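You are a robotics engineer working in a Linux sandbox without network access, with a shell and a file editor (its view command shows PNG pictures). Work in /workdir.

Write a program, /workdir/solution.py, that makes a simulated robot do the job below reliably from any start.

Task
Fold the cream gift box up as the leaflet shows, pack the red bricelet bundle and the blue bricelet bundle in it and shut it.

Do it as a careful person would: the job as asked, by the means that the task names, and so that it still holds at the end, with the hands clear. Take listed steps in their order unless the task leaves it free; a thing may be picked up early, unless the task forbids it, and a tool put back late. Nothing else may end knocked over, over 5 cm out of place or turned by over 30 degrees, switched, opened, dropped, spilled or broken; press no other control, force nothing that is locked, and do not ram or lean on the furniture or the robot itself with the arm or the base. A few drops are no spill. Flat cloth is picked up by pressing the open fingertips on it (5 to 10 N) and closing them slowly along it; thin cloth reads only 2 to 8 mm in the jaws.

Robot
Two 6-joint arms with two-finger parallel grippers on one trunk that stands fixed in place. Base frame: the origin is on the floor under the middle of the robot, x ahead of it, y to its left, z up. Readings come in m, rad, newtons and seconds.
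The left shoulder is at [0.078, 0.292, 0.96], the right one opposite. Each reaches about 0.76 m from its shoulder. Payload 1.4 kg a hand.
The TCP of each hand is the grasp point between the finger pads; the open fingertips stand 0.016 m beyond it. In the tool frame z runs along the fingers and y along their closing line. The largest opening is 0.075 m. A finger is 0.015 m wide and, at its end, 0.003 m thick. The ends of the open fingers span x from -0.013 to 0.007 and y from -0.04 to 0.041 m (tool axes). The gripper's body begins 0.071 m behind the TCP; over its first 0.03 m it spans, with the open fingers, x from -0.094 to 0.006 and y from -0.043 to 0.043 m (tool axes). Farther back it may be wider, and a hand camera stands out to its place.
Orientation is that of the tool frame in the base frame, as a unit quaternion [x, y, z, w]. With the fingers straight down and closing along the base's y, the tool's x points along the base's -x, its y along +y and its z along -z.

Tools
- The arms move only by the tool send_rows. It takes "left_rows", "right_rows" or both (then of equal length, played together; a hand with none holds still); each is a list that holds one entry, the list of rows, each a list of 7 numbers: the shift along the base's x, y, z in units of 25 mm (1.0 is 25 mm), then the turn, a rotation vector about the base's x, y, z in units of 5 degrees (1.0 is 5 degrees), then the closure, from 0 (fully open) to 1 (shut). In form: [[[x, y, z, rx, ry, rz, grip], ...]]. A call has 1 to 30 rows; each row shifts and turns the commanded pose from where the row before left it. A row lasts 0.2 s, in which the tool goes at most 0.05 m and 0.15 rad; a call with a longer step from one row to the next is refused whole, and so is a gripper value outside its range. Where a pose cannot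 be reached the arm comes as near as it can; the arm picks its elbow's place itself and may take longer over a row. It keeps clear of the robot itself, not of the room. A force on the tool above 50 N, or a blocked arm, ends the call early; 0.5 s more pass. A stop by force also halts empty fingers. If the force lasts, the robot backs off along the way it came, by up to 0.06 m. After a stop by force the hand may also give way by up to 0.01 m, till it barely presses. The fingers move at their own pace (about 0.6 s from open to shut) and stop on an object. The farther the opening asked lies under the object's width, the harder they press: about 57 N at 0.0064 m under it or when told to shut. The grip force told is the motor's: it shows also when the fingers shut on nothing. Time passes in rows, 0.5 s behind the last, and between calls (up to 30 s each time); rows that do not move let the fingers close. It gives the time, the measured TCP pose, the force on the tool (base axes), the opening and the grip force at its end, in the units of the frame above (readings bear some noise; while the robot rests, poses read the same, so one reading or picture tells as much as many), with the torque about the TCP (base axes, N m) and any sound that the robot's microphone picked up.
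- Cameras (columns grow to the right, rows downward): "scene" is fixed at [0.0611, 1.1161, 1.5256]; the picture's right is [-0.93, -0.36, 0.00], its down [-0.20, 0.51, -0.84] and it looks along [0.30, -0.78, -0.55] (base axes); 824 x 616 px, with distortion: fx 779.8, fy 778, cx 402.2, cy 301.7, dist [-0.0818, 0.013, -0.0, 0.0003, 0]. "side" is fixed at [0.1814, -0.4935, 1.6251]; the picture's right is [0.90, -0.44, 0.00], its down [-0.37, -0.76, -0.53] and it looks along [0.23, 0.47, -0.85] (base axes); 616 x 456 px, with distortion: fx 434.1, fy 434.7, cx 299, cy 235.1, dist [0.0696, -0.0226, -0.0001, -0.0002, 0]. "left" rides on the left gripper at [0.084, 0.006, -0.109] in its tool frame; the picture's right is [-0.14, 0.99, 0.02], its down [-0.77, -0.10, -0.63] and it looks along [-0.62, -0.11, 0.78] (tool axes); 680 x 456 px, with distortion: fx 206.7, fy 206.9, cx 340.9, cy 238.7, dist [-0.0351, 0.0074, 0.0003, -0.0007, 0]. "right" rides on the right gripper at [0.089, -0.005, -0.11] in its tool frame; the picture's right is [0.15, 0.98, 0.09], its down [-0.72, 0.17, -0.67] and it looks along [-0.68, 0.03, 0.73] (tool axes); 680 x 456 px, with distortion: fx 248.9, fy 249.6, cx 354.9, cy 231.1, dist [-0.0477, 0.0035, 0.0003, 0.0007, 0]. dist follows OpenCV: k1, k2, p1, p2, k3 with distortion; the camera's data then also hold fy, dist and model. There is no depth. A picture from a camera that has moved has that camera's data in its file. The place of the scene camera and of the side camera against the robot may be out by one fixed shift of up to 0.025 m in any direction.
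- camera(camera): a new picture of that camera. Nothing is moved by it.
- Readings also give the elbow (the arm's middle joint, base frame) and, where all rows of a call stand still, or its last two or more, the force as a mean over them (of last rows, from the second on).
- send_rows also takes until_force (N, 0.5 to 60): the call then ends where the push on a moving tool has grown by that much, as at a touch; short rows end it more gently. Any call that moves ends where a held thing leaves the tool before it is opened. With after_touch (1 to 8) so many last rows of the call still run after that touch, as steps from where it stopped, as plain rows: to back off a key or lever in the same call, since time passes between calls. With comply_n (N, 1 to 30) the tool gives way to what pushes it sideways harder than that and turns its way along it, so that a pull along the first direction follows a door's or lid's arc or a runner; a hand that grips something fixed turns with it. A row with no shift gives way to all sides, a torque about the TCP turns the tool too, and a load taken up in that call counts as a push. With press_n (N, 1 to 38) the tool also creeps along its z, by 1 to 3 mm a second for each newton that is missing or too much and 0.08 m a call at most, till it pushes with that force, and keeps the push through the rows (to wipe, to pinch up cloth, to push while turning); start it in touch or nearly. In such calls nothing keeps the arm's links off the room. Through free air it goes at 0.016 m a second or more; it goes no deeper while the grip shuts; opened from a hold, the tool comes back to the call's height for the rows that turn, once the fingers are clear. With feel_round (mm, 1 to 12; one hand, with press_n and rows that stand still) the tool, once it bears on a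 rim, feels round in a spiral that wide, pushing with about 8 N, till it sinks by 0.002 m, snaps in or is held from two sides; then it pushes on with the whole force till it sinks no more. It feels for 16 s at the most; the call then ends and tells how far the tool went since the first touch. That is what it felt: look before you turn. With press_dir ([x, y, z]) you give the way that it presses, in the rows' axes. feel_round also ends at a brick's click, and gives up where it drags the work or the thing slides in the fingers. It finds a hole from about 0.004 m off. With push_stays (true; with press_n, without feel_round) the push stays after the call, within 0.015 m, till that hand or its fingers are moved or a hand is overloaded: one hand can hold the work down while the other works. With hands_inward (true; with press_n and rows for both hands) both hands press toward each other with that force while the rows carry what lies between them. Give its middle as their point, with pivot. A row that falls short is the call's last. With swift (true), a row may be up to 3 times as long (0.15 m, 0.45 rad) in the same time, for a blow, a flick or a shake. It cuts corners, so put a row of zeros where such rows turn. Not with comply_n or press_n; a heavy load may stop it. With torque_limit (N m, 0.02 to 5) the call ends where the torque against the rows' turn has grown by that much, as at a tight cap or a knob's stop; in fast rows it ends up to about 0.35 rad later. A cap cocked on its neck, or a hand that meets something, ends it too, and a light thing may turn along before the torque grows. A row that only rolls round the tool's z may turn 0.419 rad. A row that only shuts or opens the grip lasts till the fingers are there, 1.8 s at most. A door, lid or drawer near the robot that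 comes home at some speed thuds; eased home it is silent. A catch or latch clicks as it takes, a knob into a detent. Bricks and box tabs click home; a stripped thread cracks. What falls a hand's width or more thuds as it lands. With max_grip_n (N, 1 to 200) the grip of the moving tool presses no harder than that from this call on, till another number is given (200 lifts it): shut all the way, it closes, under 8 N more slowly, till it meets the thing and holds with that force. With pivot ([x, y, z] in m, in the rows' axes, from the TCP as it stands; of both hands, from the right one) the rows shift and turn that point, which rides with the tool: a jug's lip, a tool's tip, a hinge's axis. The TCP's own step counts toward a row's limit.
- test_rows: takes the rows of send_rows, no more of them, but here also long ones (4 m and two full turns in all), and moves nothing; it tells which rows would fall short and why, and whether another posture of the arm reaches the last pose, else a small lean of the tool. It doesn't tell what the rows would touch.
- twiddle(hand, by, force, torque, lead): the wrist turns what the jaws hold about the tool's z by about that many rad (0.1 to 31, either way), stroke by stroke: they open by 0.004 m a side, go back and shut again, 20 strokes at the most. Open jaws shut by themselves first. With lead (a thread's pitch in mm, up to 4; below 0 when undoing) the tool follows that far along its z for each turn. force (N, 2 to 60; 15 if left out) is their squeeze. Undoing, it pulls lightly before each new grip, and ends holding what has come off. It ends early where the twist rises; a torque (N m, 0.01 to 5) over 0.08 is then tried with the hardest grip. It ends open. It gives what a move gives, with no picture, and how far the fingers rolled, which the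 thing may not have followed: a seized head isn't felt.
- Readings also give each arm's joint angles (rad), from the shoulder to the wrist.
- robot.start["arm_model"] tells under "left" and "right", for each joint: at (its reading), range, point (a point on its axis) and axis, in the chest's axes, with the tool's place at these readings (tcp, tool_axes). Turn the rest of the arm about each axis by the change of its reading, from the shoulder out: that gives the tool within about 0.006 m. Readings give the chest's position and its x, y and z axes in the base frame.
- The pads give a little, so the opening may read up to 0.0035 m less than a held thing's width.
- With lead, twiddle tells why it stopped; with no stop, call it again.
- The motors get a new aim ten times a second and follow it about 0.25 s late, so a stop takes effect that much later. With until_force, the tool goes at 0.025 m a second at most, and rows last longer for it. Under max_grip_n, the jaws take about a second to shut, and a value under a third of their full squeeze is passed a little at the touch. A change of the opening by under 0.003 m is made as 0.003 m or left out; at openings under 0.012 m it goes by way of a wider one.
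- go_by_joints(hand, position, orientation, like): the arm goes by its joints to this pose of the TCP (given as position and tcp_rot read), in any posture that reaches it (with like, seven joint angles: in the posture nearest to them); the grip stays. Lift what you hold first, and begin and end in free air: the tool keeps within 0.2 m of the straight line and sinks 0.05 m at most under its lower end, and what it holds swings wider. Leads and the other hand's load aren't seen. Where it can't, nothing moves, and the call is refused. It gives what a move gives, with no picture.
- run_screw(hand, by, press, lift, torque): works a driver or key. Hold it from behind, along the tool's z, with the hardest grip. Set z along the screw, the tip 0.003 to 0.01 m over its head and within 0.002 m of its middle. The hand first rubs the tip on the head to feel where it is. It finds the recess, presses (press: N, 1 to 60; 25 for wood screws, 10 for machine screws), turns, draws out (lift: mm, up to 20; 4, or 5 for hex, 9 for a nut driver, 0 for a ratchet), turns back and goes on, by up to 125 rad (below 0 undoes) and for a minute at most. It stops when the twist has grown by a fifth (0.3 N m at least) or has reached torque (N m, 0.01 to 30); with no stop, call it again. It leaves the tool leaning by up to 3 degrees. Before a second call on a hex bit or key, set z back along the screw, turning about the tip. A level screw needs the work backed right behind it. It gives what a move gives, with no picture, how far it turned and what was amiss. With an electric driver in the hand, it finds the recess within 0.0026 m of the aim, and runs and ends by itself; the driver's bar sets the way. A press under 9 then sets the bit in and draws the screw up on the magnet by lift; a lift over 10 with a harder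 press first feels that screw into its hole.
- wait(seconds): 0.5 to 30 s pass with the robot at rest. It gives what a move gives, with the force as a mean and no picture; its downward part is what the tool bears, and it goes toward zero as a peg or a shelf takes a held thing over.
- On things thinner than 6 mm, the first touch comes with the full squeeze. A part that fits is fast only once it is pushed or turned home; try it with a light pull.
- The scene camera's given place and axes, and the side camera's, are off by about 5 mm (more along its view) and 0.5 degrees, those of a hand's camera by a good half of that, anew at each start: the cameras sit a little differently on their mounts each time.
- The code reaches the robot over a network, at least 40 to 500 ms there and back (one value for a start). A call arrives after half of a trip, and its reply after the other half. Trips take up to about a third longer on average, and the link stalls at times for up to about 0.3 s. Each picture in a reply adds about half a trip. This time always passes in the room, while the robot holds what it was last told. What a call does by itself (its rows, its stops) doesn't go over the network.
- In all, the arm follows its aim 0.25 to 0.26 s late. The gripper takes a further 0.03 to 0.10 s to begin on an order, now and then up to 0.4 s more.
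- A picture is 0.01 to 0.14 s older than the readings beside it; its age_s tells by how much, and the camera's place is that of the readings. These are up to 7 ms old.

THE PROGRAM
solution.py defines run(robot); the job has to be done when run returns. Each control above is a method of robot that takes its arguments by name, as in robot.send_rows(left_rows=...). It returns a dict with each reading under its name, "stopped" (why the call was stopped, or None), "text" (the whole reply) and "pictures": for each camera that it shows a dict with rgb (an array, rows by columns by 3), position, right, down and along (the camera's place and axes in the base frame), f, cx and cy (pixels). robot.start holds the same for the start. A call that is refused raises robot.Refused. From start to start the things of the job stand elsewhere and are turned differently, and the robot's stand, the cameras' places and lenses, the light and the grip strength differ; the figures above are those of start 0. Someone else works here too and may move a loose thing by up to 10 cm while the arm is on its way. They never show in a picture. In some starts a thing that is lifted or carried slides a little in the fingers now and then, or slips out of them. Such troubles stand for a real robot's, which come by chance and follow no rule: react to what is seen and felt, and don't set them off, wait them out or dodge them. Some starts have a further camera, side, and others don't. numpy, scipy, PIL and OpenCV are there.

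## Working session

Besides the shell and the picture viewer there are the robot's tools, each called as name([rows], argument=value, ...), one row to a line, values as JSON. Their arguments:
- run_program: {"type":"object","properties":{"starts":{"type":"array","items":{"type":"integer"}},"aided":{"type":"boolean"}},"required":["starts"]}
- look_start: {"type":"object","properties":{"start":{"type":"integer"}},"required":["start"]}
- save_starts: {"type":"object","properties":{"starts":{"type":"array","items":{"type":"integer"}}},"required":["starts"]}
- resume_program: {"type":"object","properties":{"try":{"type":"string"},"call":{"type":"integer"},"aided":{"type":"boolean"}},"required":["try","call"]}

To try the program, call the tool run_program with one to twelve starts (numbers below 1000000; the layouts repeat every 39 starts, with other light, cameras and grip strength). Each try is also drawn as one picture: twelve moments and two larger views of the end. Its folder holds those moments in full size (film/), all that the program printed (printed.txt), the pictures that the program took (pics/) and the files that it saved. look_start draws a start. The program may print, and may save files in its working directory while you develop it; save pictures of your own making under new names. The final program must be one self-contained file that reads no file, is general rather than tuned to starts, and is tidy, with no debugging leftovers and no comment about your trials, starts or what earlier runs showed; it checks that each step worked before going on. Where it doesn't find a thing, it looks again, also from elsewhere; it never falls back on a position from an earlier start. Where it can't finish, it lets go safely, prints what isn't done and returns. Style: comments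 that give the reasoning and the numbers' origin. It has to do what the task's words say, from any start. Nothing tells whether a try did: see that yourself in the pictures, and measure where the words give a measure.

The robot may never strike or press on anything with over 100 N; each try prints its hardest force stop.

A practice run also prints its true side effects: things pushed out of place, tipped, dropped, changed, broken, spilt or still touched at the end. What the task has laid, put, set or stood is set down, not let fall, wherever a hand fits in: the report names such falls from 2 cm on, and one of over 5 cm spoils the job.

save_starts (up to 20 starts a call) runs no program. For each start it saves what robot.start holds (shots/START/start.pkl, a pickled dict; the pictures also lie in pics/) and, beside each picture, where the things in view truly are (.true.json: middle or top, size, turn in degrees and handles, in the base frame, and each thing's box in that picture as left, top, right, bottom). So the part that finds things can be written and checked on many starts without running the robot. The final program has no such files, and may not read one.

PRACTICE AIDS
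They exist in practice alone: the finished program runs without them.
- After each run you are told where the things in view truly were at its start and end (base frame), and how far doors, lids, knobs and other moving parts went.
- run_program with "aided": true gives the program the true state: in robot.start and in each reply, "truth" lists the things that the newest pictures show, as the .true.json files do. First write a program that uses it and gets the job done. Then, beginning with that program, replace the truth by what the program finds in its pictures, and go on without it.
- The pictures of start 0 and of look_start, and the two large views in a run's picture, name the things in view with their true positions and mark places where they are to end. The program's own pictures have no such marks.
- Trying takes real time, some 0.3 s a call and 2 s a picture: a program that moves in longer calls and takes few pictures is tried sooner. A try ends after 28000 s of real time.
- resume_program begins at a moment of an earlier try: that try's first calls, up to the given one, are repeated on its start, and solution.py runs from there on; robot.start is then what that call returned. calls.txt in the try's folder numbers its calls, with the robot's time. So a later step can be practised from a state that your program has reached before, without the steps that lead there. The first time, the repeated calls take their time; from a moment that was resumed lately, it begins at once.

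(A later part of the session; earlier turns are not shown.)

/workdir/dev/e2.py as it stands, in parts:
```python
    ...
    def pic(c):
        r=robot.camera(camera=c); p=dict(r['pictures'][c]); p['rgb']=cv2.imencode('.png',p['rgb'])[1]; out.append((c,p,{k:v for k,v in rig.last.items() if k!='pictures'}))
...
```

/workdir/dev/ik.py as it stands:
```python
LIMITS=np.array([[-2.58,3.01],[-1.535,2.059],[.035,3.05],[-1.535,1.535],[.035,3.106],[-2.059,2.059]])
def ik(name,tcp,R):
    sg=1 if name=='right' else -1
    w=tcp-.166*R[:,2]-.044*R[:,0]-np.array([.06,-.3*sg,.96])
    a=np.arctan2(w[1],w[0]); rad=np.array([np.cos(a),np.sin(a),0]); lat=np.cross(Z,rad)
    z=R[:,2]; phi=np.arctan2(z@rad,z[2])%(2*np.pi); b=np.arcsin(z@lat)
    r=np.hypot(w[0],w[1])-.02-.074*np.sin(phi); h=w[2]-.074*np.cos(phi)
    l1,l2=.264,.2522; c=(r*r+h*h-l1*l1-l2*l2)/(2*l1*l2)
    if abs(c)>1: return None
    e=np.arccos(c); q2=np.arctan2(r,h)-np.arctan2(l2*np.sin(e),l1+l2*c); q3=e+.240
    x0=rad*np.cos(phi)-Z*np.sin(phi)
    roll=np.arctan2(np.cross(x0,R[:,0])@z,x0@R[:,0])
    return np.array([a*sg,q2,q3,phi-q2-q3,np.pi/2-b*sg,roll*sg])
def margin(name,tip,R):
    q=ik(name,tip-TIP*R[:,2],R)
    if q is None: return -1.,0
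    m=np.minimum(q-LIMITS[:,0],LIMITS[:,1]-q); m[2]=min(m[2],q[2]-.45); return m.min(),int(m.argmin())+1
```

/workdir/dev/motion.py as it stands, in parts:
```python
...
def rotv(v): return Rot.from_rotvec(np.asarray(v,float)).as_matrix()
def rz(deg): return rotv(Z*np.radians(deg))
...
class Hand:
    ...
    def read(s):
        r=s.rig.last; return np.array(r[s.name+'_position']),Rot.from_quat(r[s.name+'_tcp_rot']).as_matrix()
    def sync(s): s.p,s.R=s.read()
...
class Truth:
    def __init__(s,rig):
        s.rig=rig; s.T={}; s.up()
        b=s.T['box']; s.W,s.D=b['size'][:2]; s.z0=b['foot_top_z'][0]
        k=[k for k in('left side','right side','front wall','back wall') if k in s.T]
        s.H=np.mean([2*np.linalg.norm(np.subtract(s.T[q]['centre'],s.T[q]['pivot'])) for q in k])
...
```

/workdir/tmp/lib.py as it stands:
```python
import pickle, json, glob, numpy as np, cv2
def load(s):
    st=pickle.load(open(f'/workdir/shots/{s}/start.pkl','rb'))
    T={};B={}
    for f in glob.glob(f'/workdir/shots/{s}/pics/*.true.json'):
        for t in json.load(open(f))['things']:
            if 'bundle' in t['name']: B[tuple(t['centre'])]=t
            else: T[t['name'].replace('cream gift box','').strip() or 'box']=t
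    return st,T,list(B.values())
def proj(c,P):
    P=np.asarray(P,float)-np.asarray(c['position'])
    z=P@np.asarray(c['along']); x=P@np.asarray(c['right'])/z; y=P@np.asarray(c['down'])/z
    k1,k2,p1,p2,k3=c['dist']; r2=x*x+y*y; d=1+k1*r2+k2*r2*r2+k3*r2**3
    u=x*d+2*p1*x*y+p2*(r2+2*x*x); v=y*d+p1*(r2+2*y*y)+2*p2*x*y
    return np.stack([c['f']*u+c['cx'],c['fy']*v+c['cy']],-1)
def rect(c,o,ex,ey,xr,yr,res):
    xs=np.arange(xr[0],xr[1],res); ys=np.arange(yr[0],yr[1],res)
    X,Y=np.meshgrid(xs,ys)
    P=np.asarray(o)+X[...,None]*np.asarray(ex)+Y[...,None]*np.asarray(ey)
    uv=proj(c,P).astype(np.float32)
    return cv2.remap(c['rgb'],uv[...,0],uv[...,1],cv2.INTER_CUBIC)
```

run_program(starts=[9,33,10], aided=true)

```text
start 9: the program ran to its end; ended at 137 s after 119 calls; force stops 0; side effects: none; picture: runs/006_start9/film.png
truly, at the start (base frame, m): cream gift box middle [0.405, -0.016, 0.738], turned 6.0 degrees; bricelet bundle middle [0.553, -0.382, 0.749], turned -113.0 degrees; cream gift box inside top [0.405, -0.015, 0.739], turned 6.0 degrees; bricelet bundle middle [0.401, 0.48, 0.749], turned -152.0 degrees; cream gift box lid middle [0.384, 0.196, 0.738], turned to 0.0 degrees (shut 90.0, open 0.0); cream gift box left lid wing middle [0.293, 0.191, 0.738], turned to 0.0 degrees (shut 90.0, open 0.0); cream gift box back wall middle [0.394, 0.093, 0.738], turned to -0.0 degrees (shut 90.0, open 0.0); cream gift box left back ear middle [0.294, 0.082, 0.738], turned to 0.0 degrees (shut 90.0, open 0.0); cream gift box lid flap middle [0.375, 0.296, 0.738], turned to 0.0 degrees (shut 90.0, open 0.0); cream gift box right lid wing middle [0.475, 0.209, 0.738], turned to 0.0 degrees (shut 90.0, open 0.0); cream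 gift box right back ear middle [0.495, 0.102, 0.738], turned to 0.0 degrees (shut 90.0, open 0.0); cream gift box left side middle [0.304, -0.026, 0.738], turned to -0.0 degrees (shut 90.0, open 0.0); cream gift box right side middle [0.506, -0.007, 0.738], turned to -0.0 degrees (shut 90.0, open 0.0); cream gift box front wall middle [0.416, -0.125, 0.738], turned to -0.0 degrees (shut 90.0, open 0.0); cream gift box left front ear middle [0.315, -0.134, 0.738], turned to -0.0 degrees (shut 90.0, open 0.0); cream gift box inner wall middle [0.421, -0.182, 0.738], turned to -0.0 degrees (shut 90.0, open 0.0)
truly, at the end (base frame, m): cream gift box middle [0.405, -0.016, 0.738], turned 6.0 degrees; bricelet bundle middle [0.553, -0.382, 0.749], turned -113.0 degrees; cream gift box inside top [0.405, -0.015, 0.739], turned 6.0 degrees; bricelet bundle middle [0.401, 0.48, 0.749], turned -152.0 degrees; cream gift box back wall middle [0.394, 0.093, 0.738], turned to -0.0 degrees (shut 90.0, open 0.0); cream gift box right back ear middle [0.495, 0.102, 0.738], turned to 0.0 degrees (shut 90.0, open 0.0); cream gift box lid middle [0.384, 0.196, 0.738], turned to 0.0 degrees (shut 90.0, open 0.0); cream gift box left back ear middle [0.294, 0.082, 0.738], turned to 0.0 degrees (shut 90.0, open 0.0); cream gift box right side middle [0.506, -0.007, 0.738], turned to -0.0 degrees (shut 90.0, open 0.0); cream gift box right lid wing middle [0.475, 0.209, 0.738], turned to 0.0 degrees (shut 90.0, open 0.0); cream gift box left side middle [0.304, -0.026, 0.738], turned to -0.0 degrees (shut 90.0, open 0.0); cream gift box left lid wing middle [0.293, 0.191, 0.738], turned to 0.0 degrees (shut 90.0, open 0.0); cream gift box front wall middle [0.416, -0.125, 0.738],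 turned to -0.0 degrees (shut 90.0, open 0.0); cream gift box lid flap middle [0.375, 0.296, 0.738], turned to 0.0 degrees (shut 90.0, open 0.0); cream gift box right front ear middle [0.516, -0.114, 0.738], turned to -0.0 degrees (shut 90.0, open 0.0); cream gift box wall top middle [0.419, -0.154, 0.738], turned to -0.0 degrees (shut 90.0, open 0.0)
truly, parts that move: cream gift box lid turns from 90 (shut) to 0 (open) degrees: 0 at the start, 0 to 0 on the way, 0 at the end; cream gift box left lid wing turns from 90 (shut) to 0 (open) degrees: 0 at the start, 0 to 0 on the way, 0 at the end; cream gift box back wall turns from 90 (shut) to 0 (open) degrees: -0 at the start, -0 to -0 on the way, -0 at the end; cream gift box left back ear turns from 90 (shut) to 0 (open) degrees: 0 at the start, 0 to 0 on the way, 0 at the end; cream gift box lid flap turns from 90 (shut) to 0 (open) degrees: 0 at the start, 0 to 0 on the way, 0 at the end; cream gift box right lid wing turns from 90 (shut) to 0 (open) degrees: 0 at the start, 0 to 0 on the way, 0 at the end; cream gift box right back ear turns from 90 (shut) to 0 (open) degrees: 0 at the start, 0 to 0 on the way, 0 at the end; cream gift box left side turns from 90 (shut) to 0 (open) degrees: -0 at the start, -0 to -0 on the way, -0 at the end
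   !! ['left hand out of reach, approached as far as the arm can: row 10 (row 10: joint 4 at its end (1 is at the shoulder); short by 0.009 m and 0.105 rad)']
   !! ['right hand out of reach, approached as far as the arm can: row 1 (row 1: the arm would meet the other arm; short by 0.012 m and 0.07 rad)']
   !! ['right hand out of reach, approached as far as the arm can: row 1 (row 1: joint 4 at its end (1 is at the shoulder); short by 0.011 m and 0.052 rad)']
   !! ['right hand out of reach, approached as far as the arm can: row 4 (row 4: the arm would meet the other arm; short by 0.016 m and 0.105 rad)']
   !! ['right hand out of reach, approached as far as the arm can: row 4 (row 4: joint 4 at its end (1 is at the shoulder); short by 0.011 m and 0.035 rad)']
   !! ['right hand out of reach, approached as far as the arm can: row 2 (row 2: joint 6 at its end (1 is at the shoulder); short by 0.024 m and 0.105 rad)']
   !! ['right hand out of reach, approached as far as the arm can: row 1 (row 1: joint 6 at its end (1 is at the shoulder); short by 0.029 m and 0.052 rad)']
   !! ['right hand out of reach, approached as far as the arm can: row 17 (row 17: joint 4 at its end (1 is at the shoulder); short by 0.039 m and 0.052 rad)']

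start 33: the program ran to its end; ended at 149 s after 119 calls; force stops 0; side effects: none; picture: runs/006_start33/film.png
truly, at the start (base frame, m): cream gift box middle [0.403, 0.006, 0.737], turned 11.0 degrees; bricelet bundle middle [0.466, 0.465, 0.748], turned -111.0 degrees; cream gift box inside top [0.403, 0.008, 0.738], turned 11.0 degrees; bricelet bundle middle [0.458, -0.26, 0.748], turned -162.0 degrees; cream gift box left front ear middle [0.323, -0.12, 0.737], turned to -0.0 degrees (shut 90.0, open 0.0); cream gift box left side middle [0.302, -0.014, 0.737], turned to 0.0 degrees (shut 90.0, open 0.0); cream gift box front wall middle [0.424, -0.099, 0.737], turned to -0.0 degrees (shut 90.0, open 0.0); cream gift box wall top middle [0.43, -0.126, 0.737], turned to -0.0 degrees (shut 90.0, open 0.0); cream gift box inner wall middle [0.435, -0.152, 0.737], turned to -0.0 degrees (shut 90.0, open 0.0); cream gift box left back ear middle [0.281, 0.09, 0.737], turned to 0.0 degrees (shut 90.0, open 0.0); cream gift box back wall middle [0.383, 0.111, 0.737], turned to -0.0 degrees (shut 90.0, open 0.0); cream gift box right front ear middle [0.526, -0.08, 0.737], turned to -0.0 degrees (shut 90.0, open 0.0); cream gift box right side middle [0.505, 0.026, 0.737], turned to 0.0 degrees (shut 90.0, open 0.0); cream gift box lid flap middle [0.344, 0.305, 0.737], turned to 0.0 degrees (shut 90.0, open 0.0); cream gift box right back ear middle [0.485, 0.13, 0.737], turned to 0.0 degrees (shut 90.0, open 0.0); cream gift box left lid wing middle [0.271, 0.195, 0.737], turned to 0.0 degrees (shut 90.0, open 0.0)
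truly, at the end (base frame, m): cream gift box middle [0.403, 0.006, 0.737], turned 11.0 degrees; bricelet bundle middle [0.466, 0.465, 0.748], turned -111.0 degrees; cream gift box inside top [0.403, 0.008, 0.738], turned 11.0 degrees; bricelet bundle middle [0.458, -0.26, 0.748], turned -162.0 degrees; cream gift box left side middle [0.302, -0.014, 0.737], turned to 0.0 degrees (shut 90.0, open 0.0); cream gift box back wall middle [0.383, 0.111, 0.737], turned to -0.0 degrees (shut 90.0, open 0.0); cream gift box left back ear middle [0.281, 0.09, 0.737], turned to 0.0 degrees (shut 90.0, open 0.0); cream gift box right side middle [0.505, 0.026, 0.737], turned to 0.0 degrees (shut 90.0, open 0.0); cream gift box front wall middle [0.424, -0.099, 0.737], turned to -0.0 degrees (shut 90.0, open 0.0); cream gift box left front ear middle [0.323, -0.12, 0.737], turned to -0.0 degrees (shut 90.0, open 0.0); cream gift box right back ear middle [0.485, 0.13, 0.737], turned to 0.0 degrees (shut 90.0, open 0.0); cream gift box wall top middle [0.43, -0.126, 0.737], turned to -0.0 degrees (shut 90.0, open 0.0); cream gift box right front ear middle [0.526, -0.08, 0.737], turned to -0.0 degrees (shut 90.0, open 0.0); cream gift box inner wall middle [0.435, -0.152, 0.737], turned to -0.0 degrees (shut 90.0, open 0.0); cream gift box lid middle [0.363, 0.21, 0.737], turned to 0.0 degrees (shut 90.0, open 0.0); cream gift box left lid wing middle [0.271, 0.195, 0.737], turned to 0.0 degrees (shut 90.0, open 0.0)
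truly, parts that move: cream gift box left front ear turns from 90 (shut) to 0 (open) degrees: -0 at the start, -0 to -0 on the way, -0 at the end; cream gift box left side turns from 90 (shut) to 0 (open) degrees: 0 at the start, 0 to 0 on the way, 0 at the end; cream gift box front wall turns from 90 (shut) to 0 (open) degrees: -0 at the start, -0 to -0 on the way, -0 at the end; cream gift box wall top turns from 90 (shut) to 0 (open) degrees: -0 at the start, -0 to -0 on the way, -0 at the end; cream gift box inner wall turns from 90 (shut) to 0 (open) degrees: -0 at the start, -0 to -0 on the way, -0 at the end; cream gift box left back ear turns from 90 (shut) to 0 (open) degrees: 0 at the start, 0 to 0 on the way, 0 at the end; cream gift box back wall turns from 90 (shut) to 0 (open) degrees: -0 at the start, -0 to -0 on the way, -0 at the end; cream gift box right front ear turns from 90 (shut) to 0 (open) degrees: -0 at the start, -0 to -0 on the way, -0 at the end
   !! ['right hand out of reach, approached as far as the arm can: row 2 (row 2: joint 4 at its end (1 is at the shoulder); short by 0.018 m and 0.017 rad)']

start 10: the program ran to its end; ended at 162 s after 119 calls; force stops 0; side effects: none; picture: runs/006_start10/film.png
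truly, at the start (base frame, m): cream gift box middle [0.432, -0.009, 0.747], turned 2.0 degrees; bricelet bundle middle [0.614, 0.439, 0.757], turned 29.0 degrees; cream gift box inside top [0.432, -0.007, 0.748], turned 2.0 degrees; bricelet bundle middle [0.417, -0.289, 0.757], turned -173.0 degrees; cream gift box left front ear middle [0.339, -0.126, 0.747], turned to -0.0 degrees (shut 90.0, open 0.0); cream gift box left side middle [0.334, -0.013, 0.747], turned to -0.0 degrees (shut 90.0, open 0.0); cream gift box front wall middle [0.437, -0.123, 0.747], turned to -0.0 degrees (shut 90.0, open 0.0); cream gift box wall top middle [0.438, -0.15, 0.747], turned to -0.0 degrees (shut 90.0, open 0.0); cream gift box inner wall middle [0.439, -0.178, 0.747], turned to 0.0 degrees (shut 90.0, open 0.0); cream gift box left back ear middle [0.329, 0.1, 0.747], turned to 0.0 degrees (shut 90.0, open 0.0); cream gift box right front ear middle [0.535, -0.118, 0.747], turned to -0.0 degrees (shut 90.0, open 0.0); cream gift box lid flap middle [0.419, 0.318, 0.747], turned to 0.0 degrees (shut 90.0, open 0.0); cream gift box right side middle [0.531, -0.005, 0.747], turned to -0.0 degrees (shut 90.0, open 0.0); cream gift box back wall middle [0.428, 0.105, 0.747], turned to -0.0 degrees (shut 90.0, open 0.0); cream gift box left lid wing middle [0.335, 0.213, 0.747], turned to 0.0 degrees (shut 90.0, open 0.0); cream gift box lid middle [0.423, 0.214, 0.747], turned to 0.0 degrees (shut 90.0, open 0.0)
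truly, at the end (base frame, m): cream gift box middle [0.432, -0.009, 0.747], turned 2.0 degrees; bricelet bundle middle [0.614, 0.439, 0.757], turned 29.0 degrees; cream gift box inside top [0.432, -0.007, 0.748], turned 2.0 degrees; bricelet bundle middle [0.417, -0.289, 0.757], turned -173.0 degrees; cream gift box right front ear middle [0.535, -0.118, 0.747], turned to -0.0 degrees (shut 90.0, open 0.0); cream gift box front wall middle [0.437, -0.123, 0.747], turned to -0.0 degrees (shut 90.0, open 0.0); cream gift box wall top middle [0.438, -0.15, 0.747], turned to -0.0 degrees (shut 90.0, open 0.0); cream gift box right side middle [0.531, -0.005, 0.747], turned to -0.0 degrees (shut 90.0, open 0.0); cream gift box inner wall middle [0.439, -0.178, 0.747], turned to 0.0 degrees (shut 90.0, open 0.0); cream gift box left front ear middle [0.339, -0.126, 0.747], turned to -0.0 degrees (shut 90.0, open 0.0); cream gift box left side middle [0.334, -0.013, 0.747], turned to -0.0 degrees (shut 90.0, open 0.0); cream gift box right back ear middle [0.526, 0.109, 0.747], turned to 0.0 degrees (shut 90.0, open 0.0); cream gift box back wall middle [0.428, 0.105, 0.747], turned to -0.0 degrees (shut 90.0, open 0.0); cream gift box left back ear middle [0.329, 0.1, 0.747], turned to 0.0 degrees (shut 90.0, open 0.0); cream gift box lid middle [0.423, 0.214, 0.747], turned to 0.0 degrees (shut 90.0, open 0.0); cream gift box right lid wing middle [0.511, 0.221, 0.747], turned to 0.0 degrees (shut 90.0, open 0.0)
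truly, parts that move: cream gift box left front ear turns from 90 (shut) to 0 (open) degrees: -0 at the start, -0 to -0 on the way, -0 at the end; cream gift box left side turns from 90 (shut) to 0 (open) degrees: -0 at the start, -0 to -0 on the way, -0 at the end; cream gift box front wall turns from 90 (shut) to 0 (open) degrees: -0 at the start, -0 to -0 on the way, -0 at the end; cream gift box wall top turns from 90 (shut) to 0 (open) degrees: -0 at the start, -0 to -0 on the way, -0 at the end; cream gift box inner wall turns from 90 (shut) to 0 (open) degrees: 0 at the start, 0 to 0 on the way, 0 at the end; cream gift box left back ear turns from 90 (shut) to 0 (open) degrees: 0 at the start, 0 to 0 on the way, 0 at the end; cream gift box right front ear turns from 90 (shut) to 0 (open) degrees: -0 at the start, -0 to -0 on the way, -0 at the end; cream gift box lid flap turns from 90 (shut) to 0 (open) degrees: 0 at the start, 0 to 0 on the way, 0 at the end
   !! ['left hand out of reach, approached as far as the arm can: row 13 (row 13: joint 4 at its end (1 is at the shoulder); short by 0.008 m and 0.017 rad)']
   !! ['right hand out of reach, approached as far as the arm can: row 2 (row 2: joint 4 at its end (1 is at the shoulder); short by 0.031 m and 0.087 rad)']
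```

```bash
cd /workdir
python3 - <<'E'
import pickle,cv2,numpy as np
d=pickle.load(open('runs/006_start33/data.pkl','rb'))
ims=[cv2.imdecode(d[i][1]['rgb'],1)[...,::-1] for i in (3,8,14,33,41,50)]
cv2.imwrite('tmp/m.png',np.vstack([np.hstack(ims[:3]),np.hstack(ims[3:])]))
E
```

```text
(no output)
```

View /workdir/tmp/m.png

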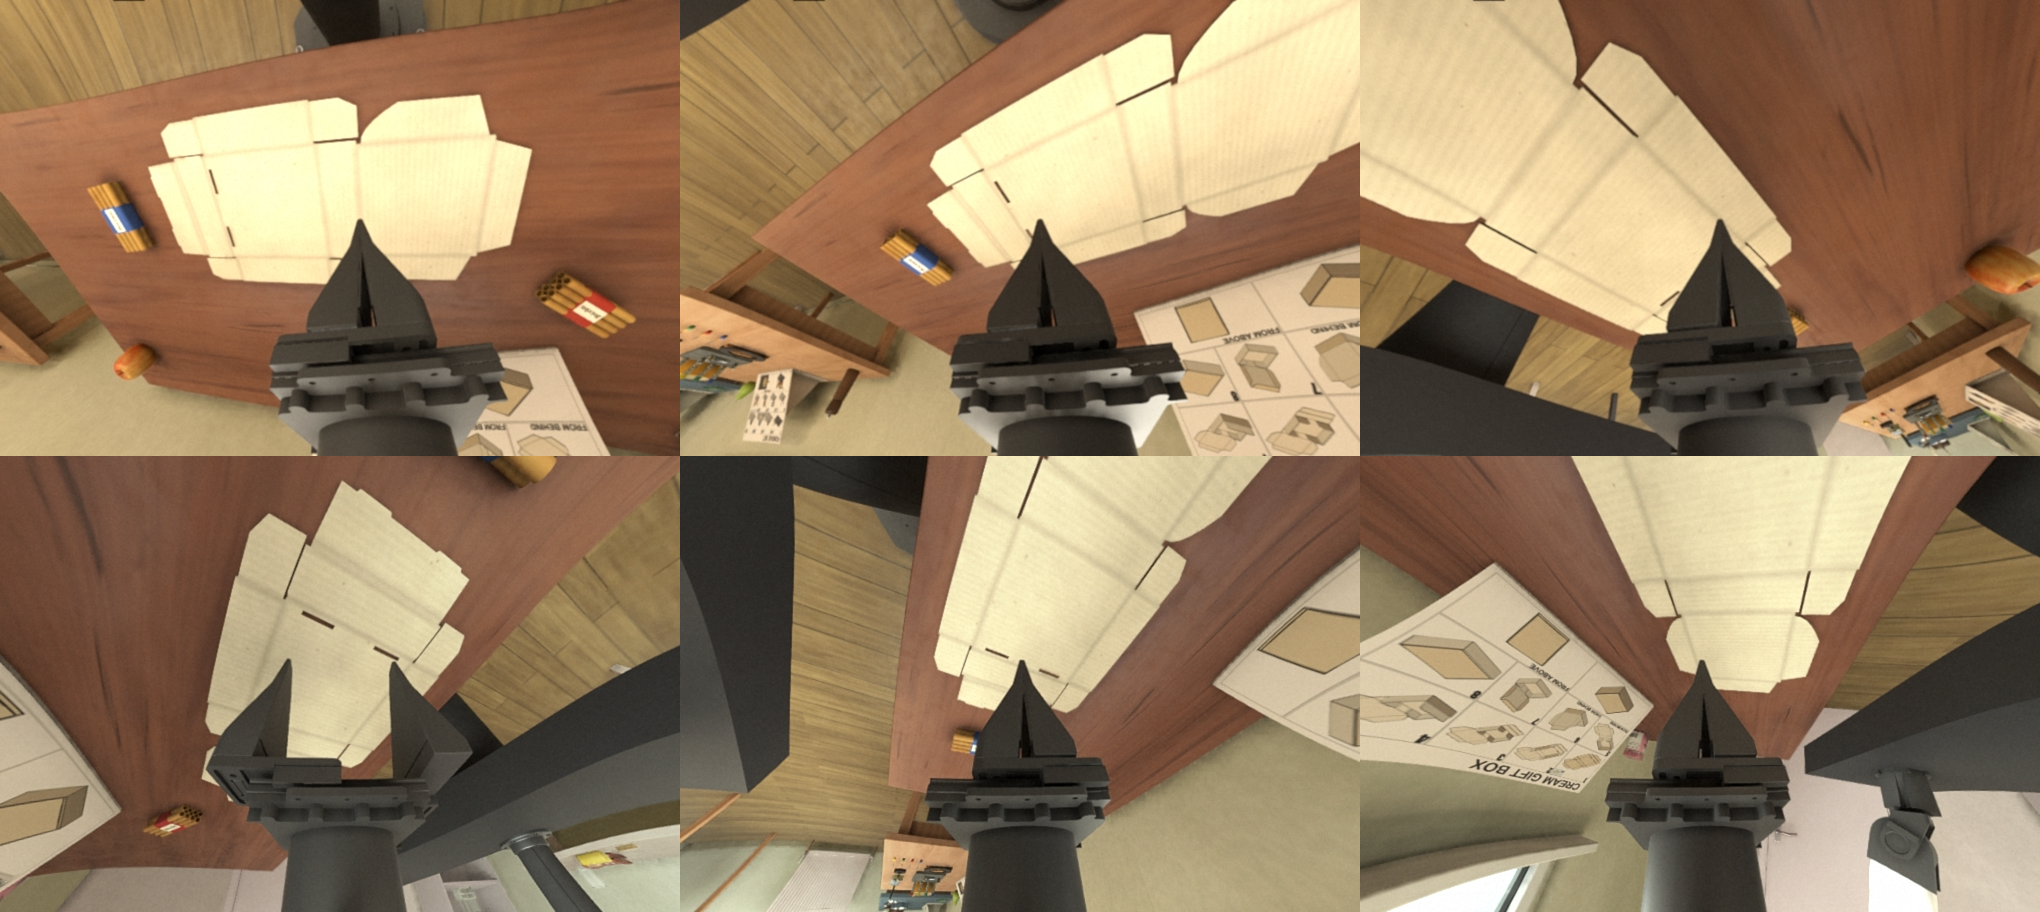

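```bash
cd /workdir; cat > tmp/fit0.py <<'E'
import sys; sys.path.insert(0,'/workdir/tmp')
from lib import *
from scipy.optimize import least_squares
from scipy.ndimage import map_coordinates
exec(open('/workdir/dev/motion.py').read()); exec(open('/workdir/dev/ik.py').read())
def outline(W,D,H):
    w,d,H=W*500,D*500,H*1000
    f=-(d+H+6.8+H-2); fe=-(d-3.2+.72*w); be=d-3.2+H+6; l0=d+H; l1=l0+2*d-10; wx=w-4.4; wh=H-8.5
    half=[(.34*w,f),(.35*w,f-3),(.75*w,f-3),(.76*w,f),(w-4.5,f),(w-2,-(d+H+6.8)),(w-2,-(d+H)),(w+4,-(d+H)),(w+4,fe),(w+H-13,fe),(w+H-2,fe+20),(w+H-2,-d+2),(w+H,-d+2),(w+H,d-2),(w+H-2,d-2),(w+H-2,be-20),(w+H-13,be),(w+4,be),(wx,l0),(wx+.5*wh,l0+17),(wx+wh,l0+H),(wx+wh,l1-21),(wx,l1-7),(wx,l1),(wx-3,l1),(wx-16,l1+H-9)]
    P=np.array(half+[(-x,y) for x,y in half[::-1]])/1000
    return P
def samples(P,step=.006):
    pts=[];nr=[]
    for a,b in zip(P,np.roll(P,-1,0)):
        L=np.linalg.norm(b-a)
        if L<.012: continue
        n=max(1,int((L-.006)/step)); t=(b-a)/L
        for s in (np.arange(n)+.5)/n*(L-.006)+.003: pts.append(a+t*s); nr.append([t[1],-t[0]])
    return np.c_[pts,np.full(len(pts),.002)],np.c_[nr,np.zeros(len(nr))]
def moved(c,x):
    R=rotv(x[3:6]); d=dict(c); d['position']=c['position']+x[:3]
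    for k in('right','down','along'): d[k]=R@c[k]
    return d
def match(c,g,P,N,rng):
    uv=proj(c,P); Tn=np.cross(N,Z); t=proj(c,P+Tn*1e-3)-uv; n=np.c_[t[:,1],-t[:,0]]; n/=np.linalg.norm(n,axis=1)[:,None]
    n*=np.sign(((proj(c,P+N*1e-3)-uv)*n).sum(1))[:,None]
    s=np.arange(-rng-3,rng+3.01,.5); q=uv[:,None]+s[None,:,None]*n[:,None]
    h,w=g.shape; v=P-c['position']; ok=(v@c['along']>.42*np.linalg.norm(v,axis=1))&(uv[:,0]>4)&(uv[:,0]<w-5)&(uv[:,1]>4)&(uv[:,1]<h-5)
    I=map_coordinates(g,[q[...,1],q[...,0]],order=1,mode='nearest')
    G=I[:,4:-8]-I[:,8:-4]; ss=s[6:-6]; G=np.nan_to_num(G,nan=0)
    k=(G*np.exp(-.5*(ss/rng)**2)).argmax(1); k=np.clip(k,1,len(ss)-2); i=np.arange(len(P))
    a,b,d=G[i,k-1],G[i,k],G[i,k+1]; off=ss[k]+.25*np.clip((a-d)/np.minimum(a-2*b+d,-1e-6),-2,2)
    ok&=(b>25)&np.isfinite(I[i,k])&np.isfinite(I[i,k+12])
    return ok,uv+off[:,None]*n,n
def gray(c):
    rgb=c['rgb'].astype(np.float32); g=rgb[...,1].copy()
    b=cv2.blur(rgb,(5,5)); m=((b.max(2)-b.min(2))<.2*b.max(2))&(b.max(2)<110)
    g[cv2.dilate(m.astype(np.uint8),np.ones((5,5)))>0]=np.nan
    return g
def pnp(c,P,N):
    g=gray(c); x=np.zeros(6)
    for rng in (25,20,12,6,4,3):
        ok,q,n=match(moved(c,x),g,P,N,rng)
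        f=lambda x:np.r_[((proj(moved(c,x),P[ok])-q[ok])*n[ok]).sum(1),x[:3]/.01*(1 if rng<10 else 8),x[3:]/.05]
        r=least_squares(f,x,loss='cauchy',f_scale=rng/5,x_scale=[.001]*3+[.005]*3); x=r.x
    res=r.fun[:-6]
    return x,(abs(res)<1).sum(),ok.sum(),np.sqrt(np.diag(np.linalg.pinv(r.jac.T@r.jac)))
def truthpose(tr):
    T={t['name'].replace('cream gift box','').strip() or 'box':t for t in tr}
    b=T['box']; c=np.array(b['centre'][:2]); v=np.array(T['lid flap']['centre'][:2])-c
    H=np.linalg.norm(np.array(T['lid']['pivot'][:2])-c)-b['size'][1]/2
    return np.array([*c,b['foot_top_z'][0]]),np.degrees(np.arctan2(v[1],v[0]))-90,b['size'][0],b['size'][1],H
if __name__=='__main__':
  np.set_printoptions(precision=1,suppress=True,linewidth=200); avs=[]
  for s in (9,33,10):
    d=pickle.load(open(f'/workdir/runs/006_start{s}/data.pkl','rb'))
    o,yaw,W,D,H=truthpose([t for e in d for t in e[2]['truth']]); print(s,o,yaw,W,D,H)
    P,N=samples(outline(W,D,H)); P=P@rz(yaw).T+o; N=N@rz(yaw).T; res=[]; ims=[]
    for cam,c,r in d:
        c['rgb']=cv2.imdecode(c['rgb'],1); x,n,m,sd=pnp(c,P,N); res.append((cam,{k:v for k,v in c.items() if k!='rgb'},r,x,n,m,sd))
        if cam in('left','right') and n>.7*m:
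            cc=moved(c,x); cc['rgb']=gray(c)+1; im=rect(cc,o+Z*.002,rz(yaw)[:,1],rz(yaw)[:,0],(-.21,.36),(-.145,.145),.0004); im[im==0]=np.nan; ims.append(im)
    print([f'{r[4]}/{r[5]}' for r in res])
    pickle.dump(res,open(f'/workdir/tmp/pnp{s}.pkl','wb'))
    av=cv2.cvtColor(np.nan_to_num(np.nanmedian(ims,0)).clip(0,255).astype(np.uint8),cv2.COLOR_GRAY2BGR); cv2.imwrite(f'/workdir/tmp/av{s}.png',av)
    O=outline(W,D,H); cv2.polylines(av,[np.int32(np.c_[O[:,1]+.21,O[:,0]+.145]/.0004*16)],True,(0,0,255),1,cv2.LINE_AA,4); avs.append(av)
  cv2.imwrite('/workdir/tmp/m.png',np.vstack(avs[:2]))
E
python3 tmp/fit0.py 2>&1 | grep -v Warn
```

```text
  uv=proj(c,P).astype(np.float32)
9 [ 0.4 -0.   0.7] 5.492324557127446 0.151 0.168 0.050629120178362616
['204/206', '44/48', '155/176', '95/103', '144/169', '110/135', '156/176', '152/168', '163/187', '88/91', '118/119', '121/129', '127/144', '95/97', '123/142', '121/132', '115/119', '68/78', '140/155', '68/99', '138/153', '120/135', '104/111', '135/159', '112/124', '92/100', '95/100', '79/86', '127/137', '127/138', '136/157', '101/119', '110/123', '106/123', '105/125', '107/120', '128/149', '71/76', '53/55', '51/55', '66/72', '82/90', '42/46', '100/105', '157/184', '158/185', '128/151', '121/143', '149/158', '133/145', '113/131', '77/81', '55/59', '53/60', '57/61', '20/22', '23/23', '21/29']
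33 [0.4 0.  0.7] 11.162453315780681 0.159 0.165 0.04791855696180665
['202/202', '142/146', '100/105', '168/187', '133/140', '124/135', '107/122', '144/162', '130/144', '87/91', '111/112', '78/86', '116/126', '115/132', '101/112', '97/110', '138/150', '130/138', '174/192', '139/162', '155/178', '152/166', '123/134', '84/85', '105/105', '131/145', '123/136', '122/141', '126/137', '106/115', '90/94', '116/123', '115/118', '106/118', '86/91', '113/116', '175/183', '172/191', '98/99', '74/76', '140/148', '108/113', '114/114', '137/144', '183/192', '122/126', '126/128', '113/122', '149/156', '116/120', '120/124', '97/100', '99/111', '94/95', '113/114', '138/143', '114/115', '175/195']
10 [ 0.4 -0.   0.7] 2.2766149819708232 0.148 0.179 0.04859055000252552
['201/207', '155/157', '82/83', '135/151', '98/111', '121/125', '84/93', '125/144', '108/113', '119/129', '86/86', '116/122', '86/91', '107/114', '107/114', '89/91', '106/109', '85/89', '90/96', '139/147', '114/118', '78/87', '157/171', '112/123', '91/92', '98/104', '65/66', '130/145', '100/108', '119/122', '137/158', '120/125', '128/132', '146/154', '129/147', '115/130', '89/98', '156/185', '96/97', '137/148', '111/122', '97/104', '126/146', '122/128', '150/168', '108/114', '138/149', '125/141', '141/159', '143/145', '115/119', '94/101', '168/188', '181/201', '80/84', '98/105', '133/152', '94/101']
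```

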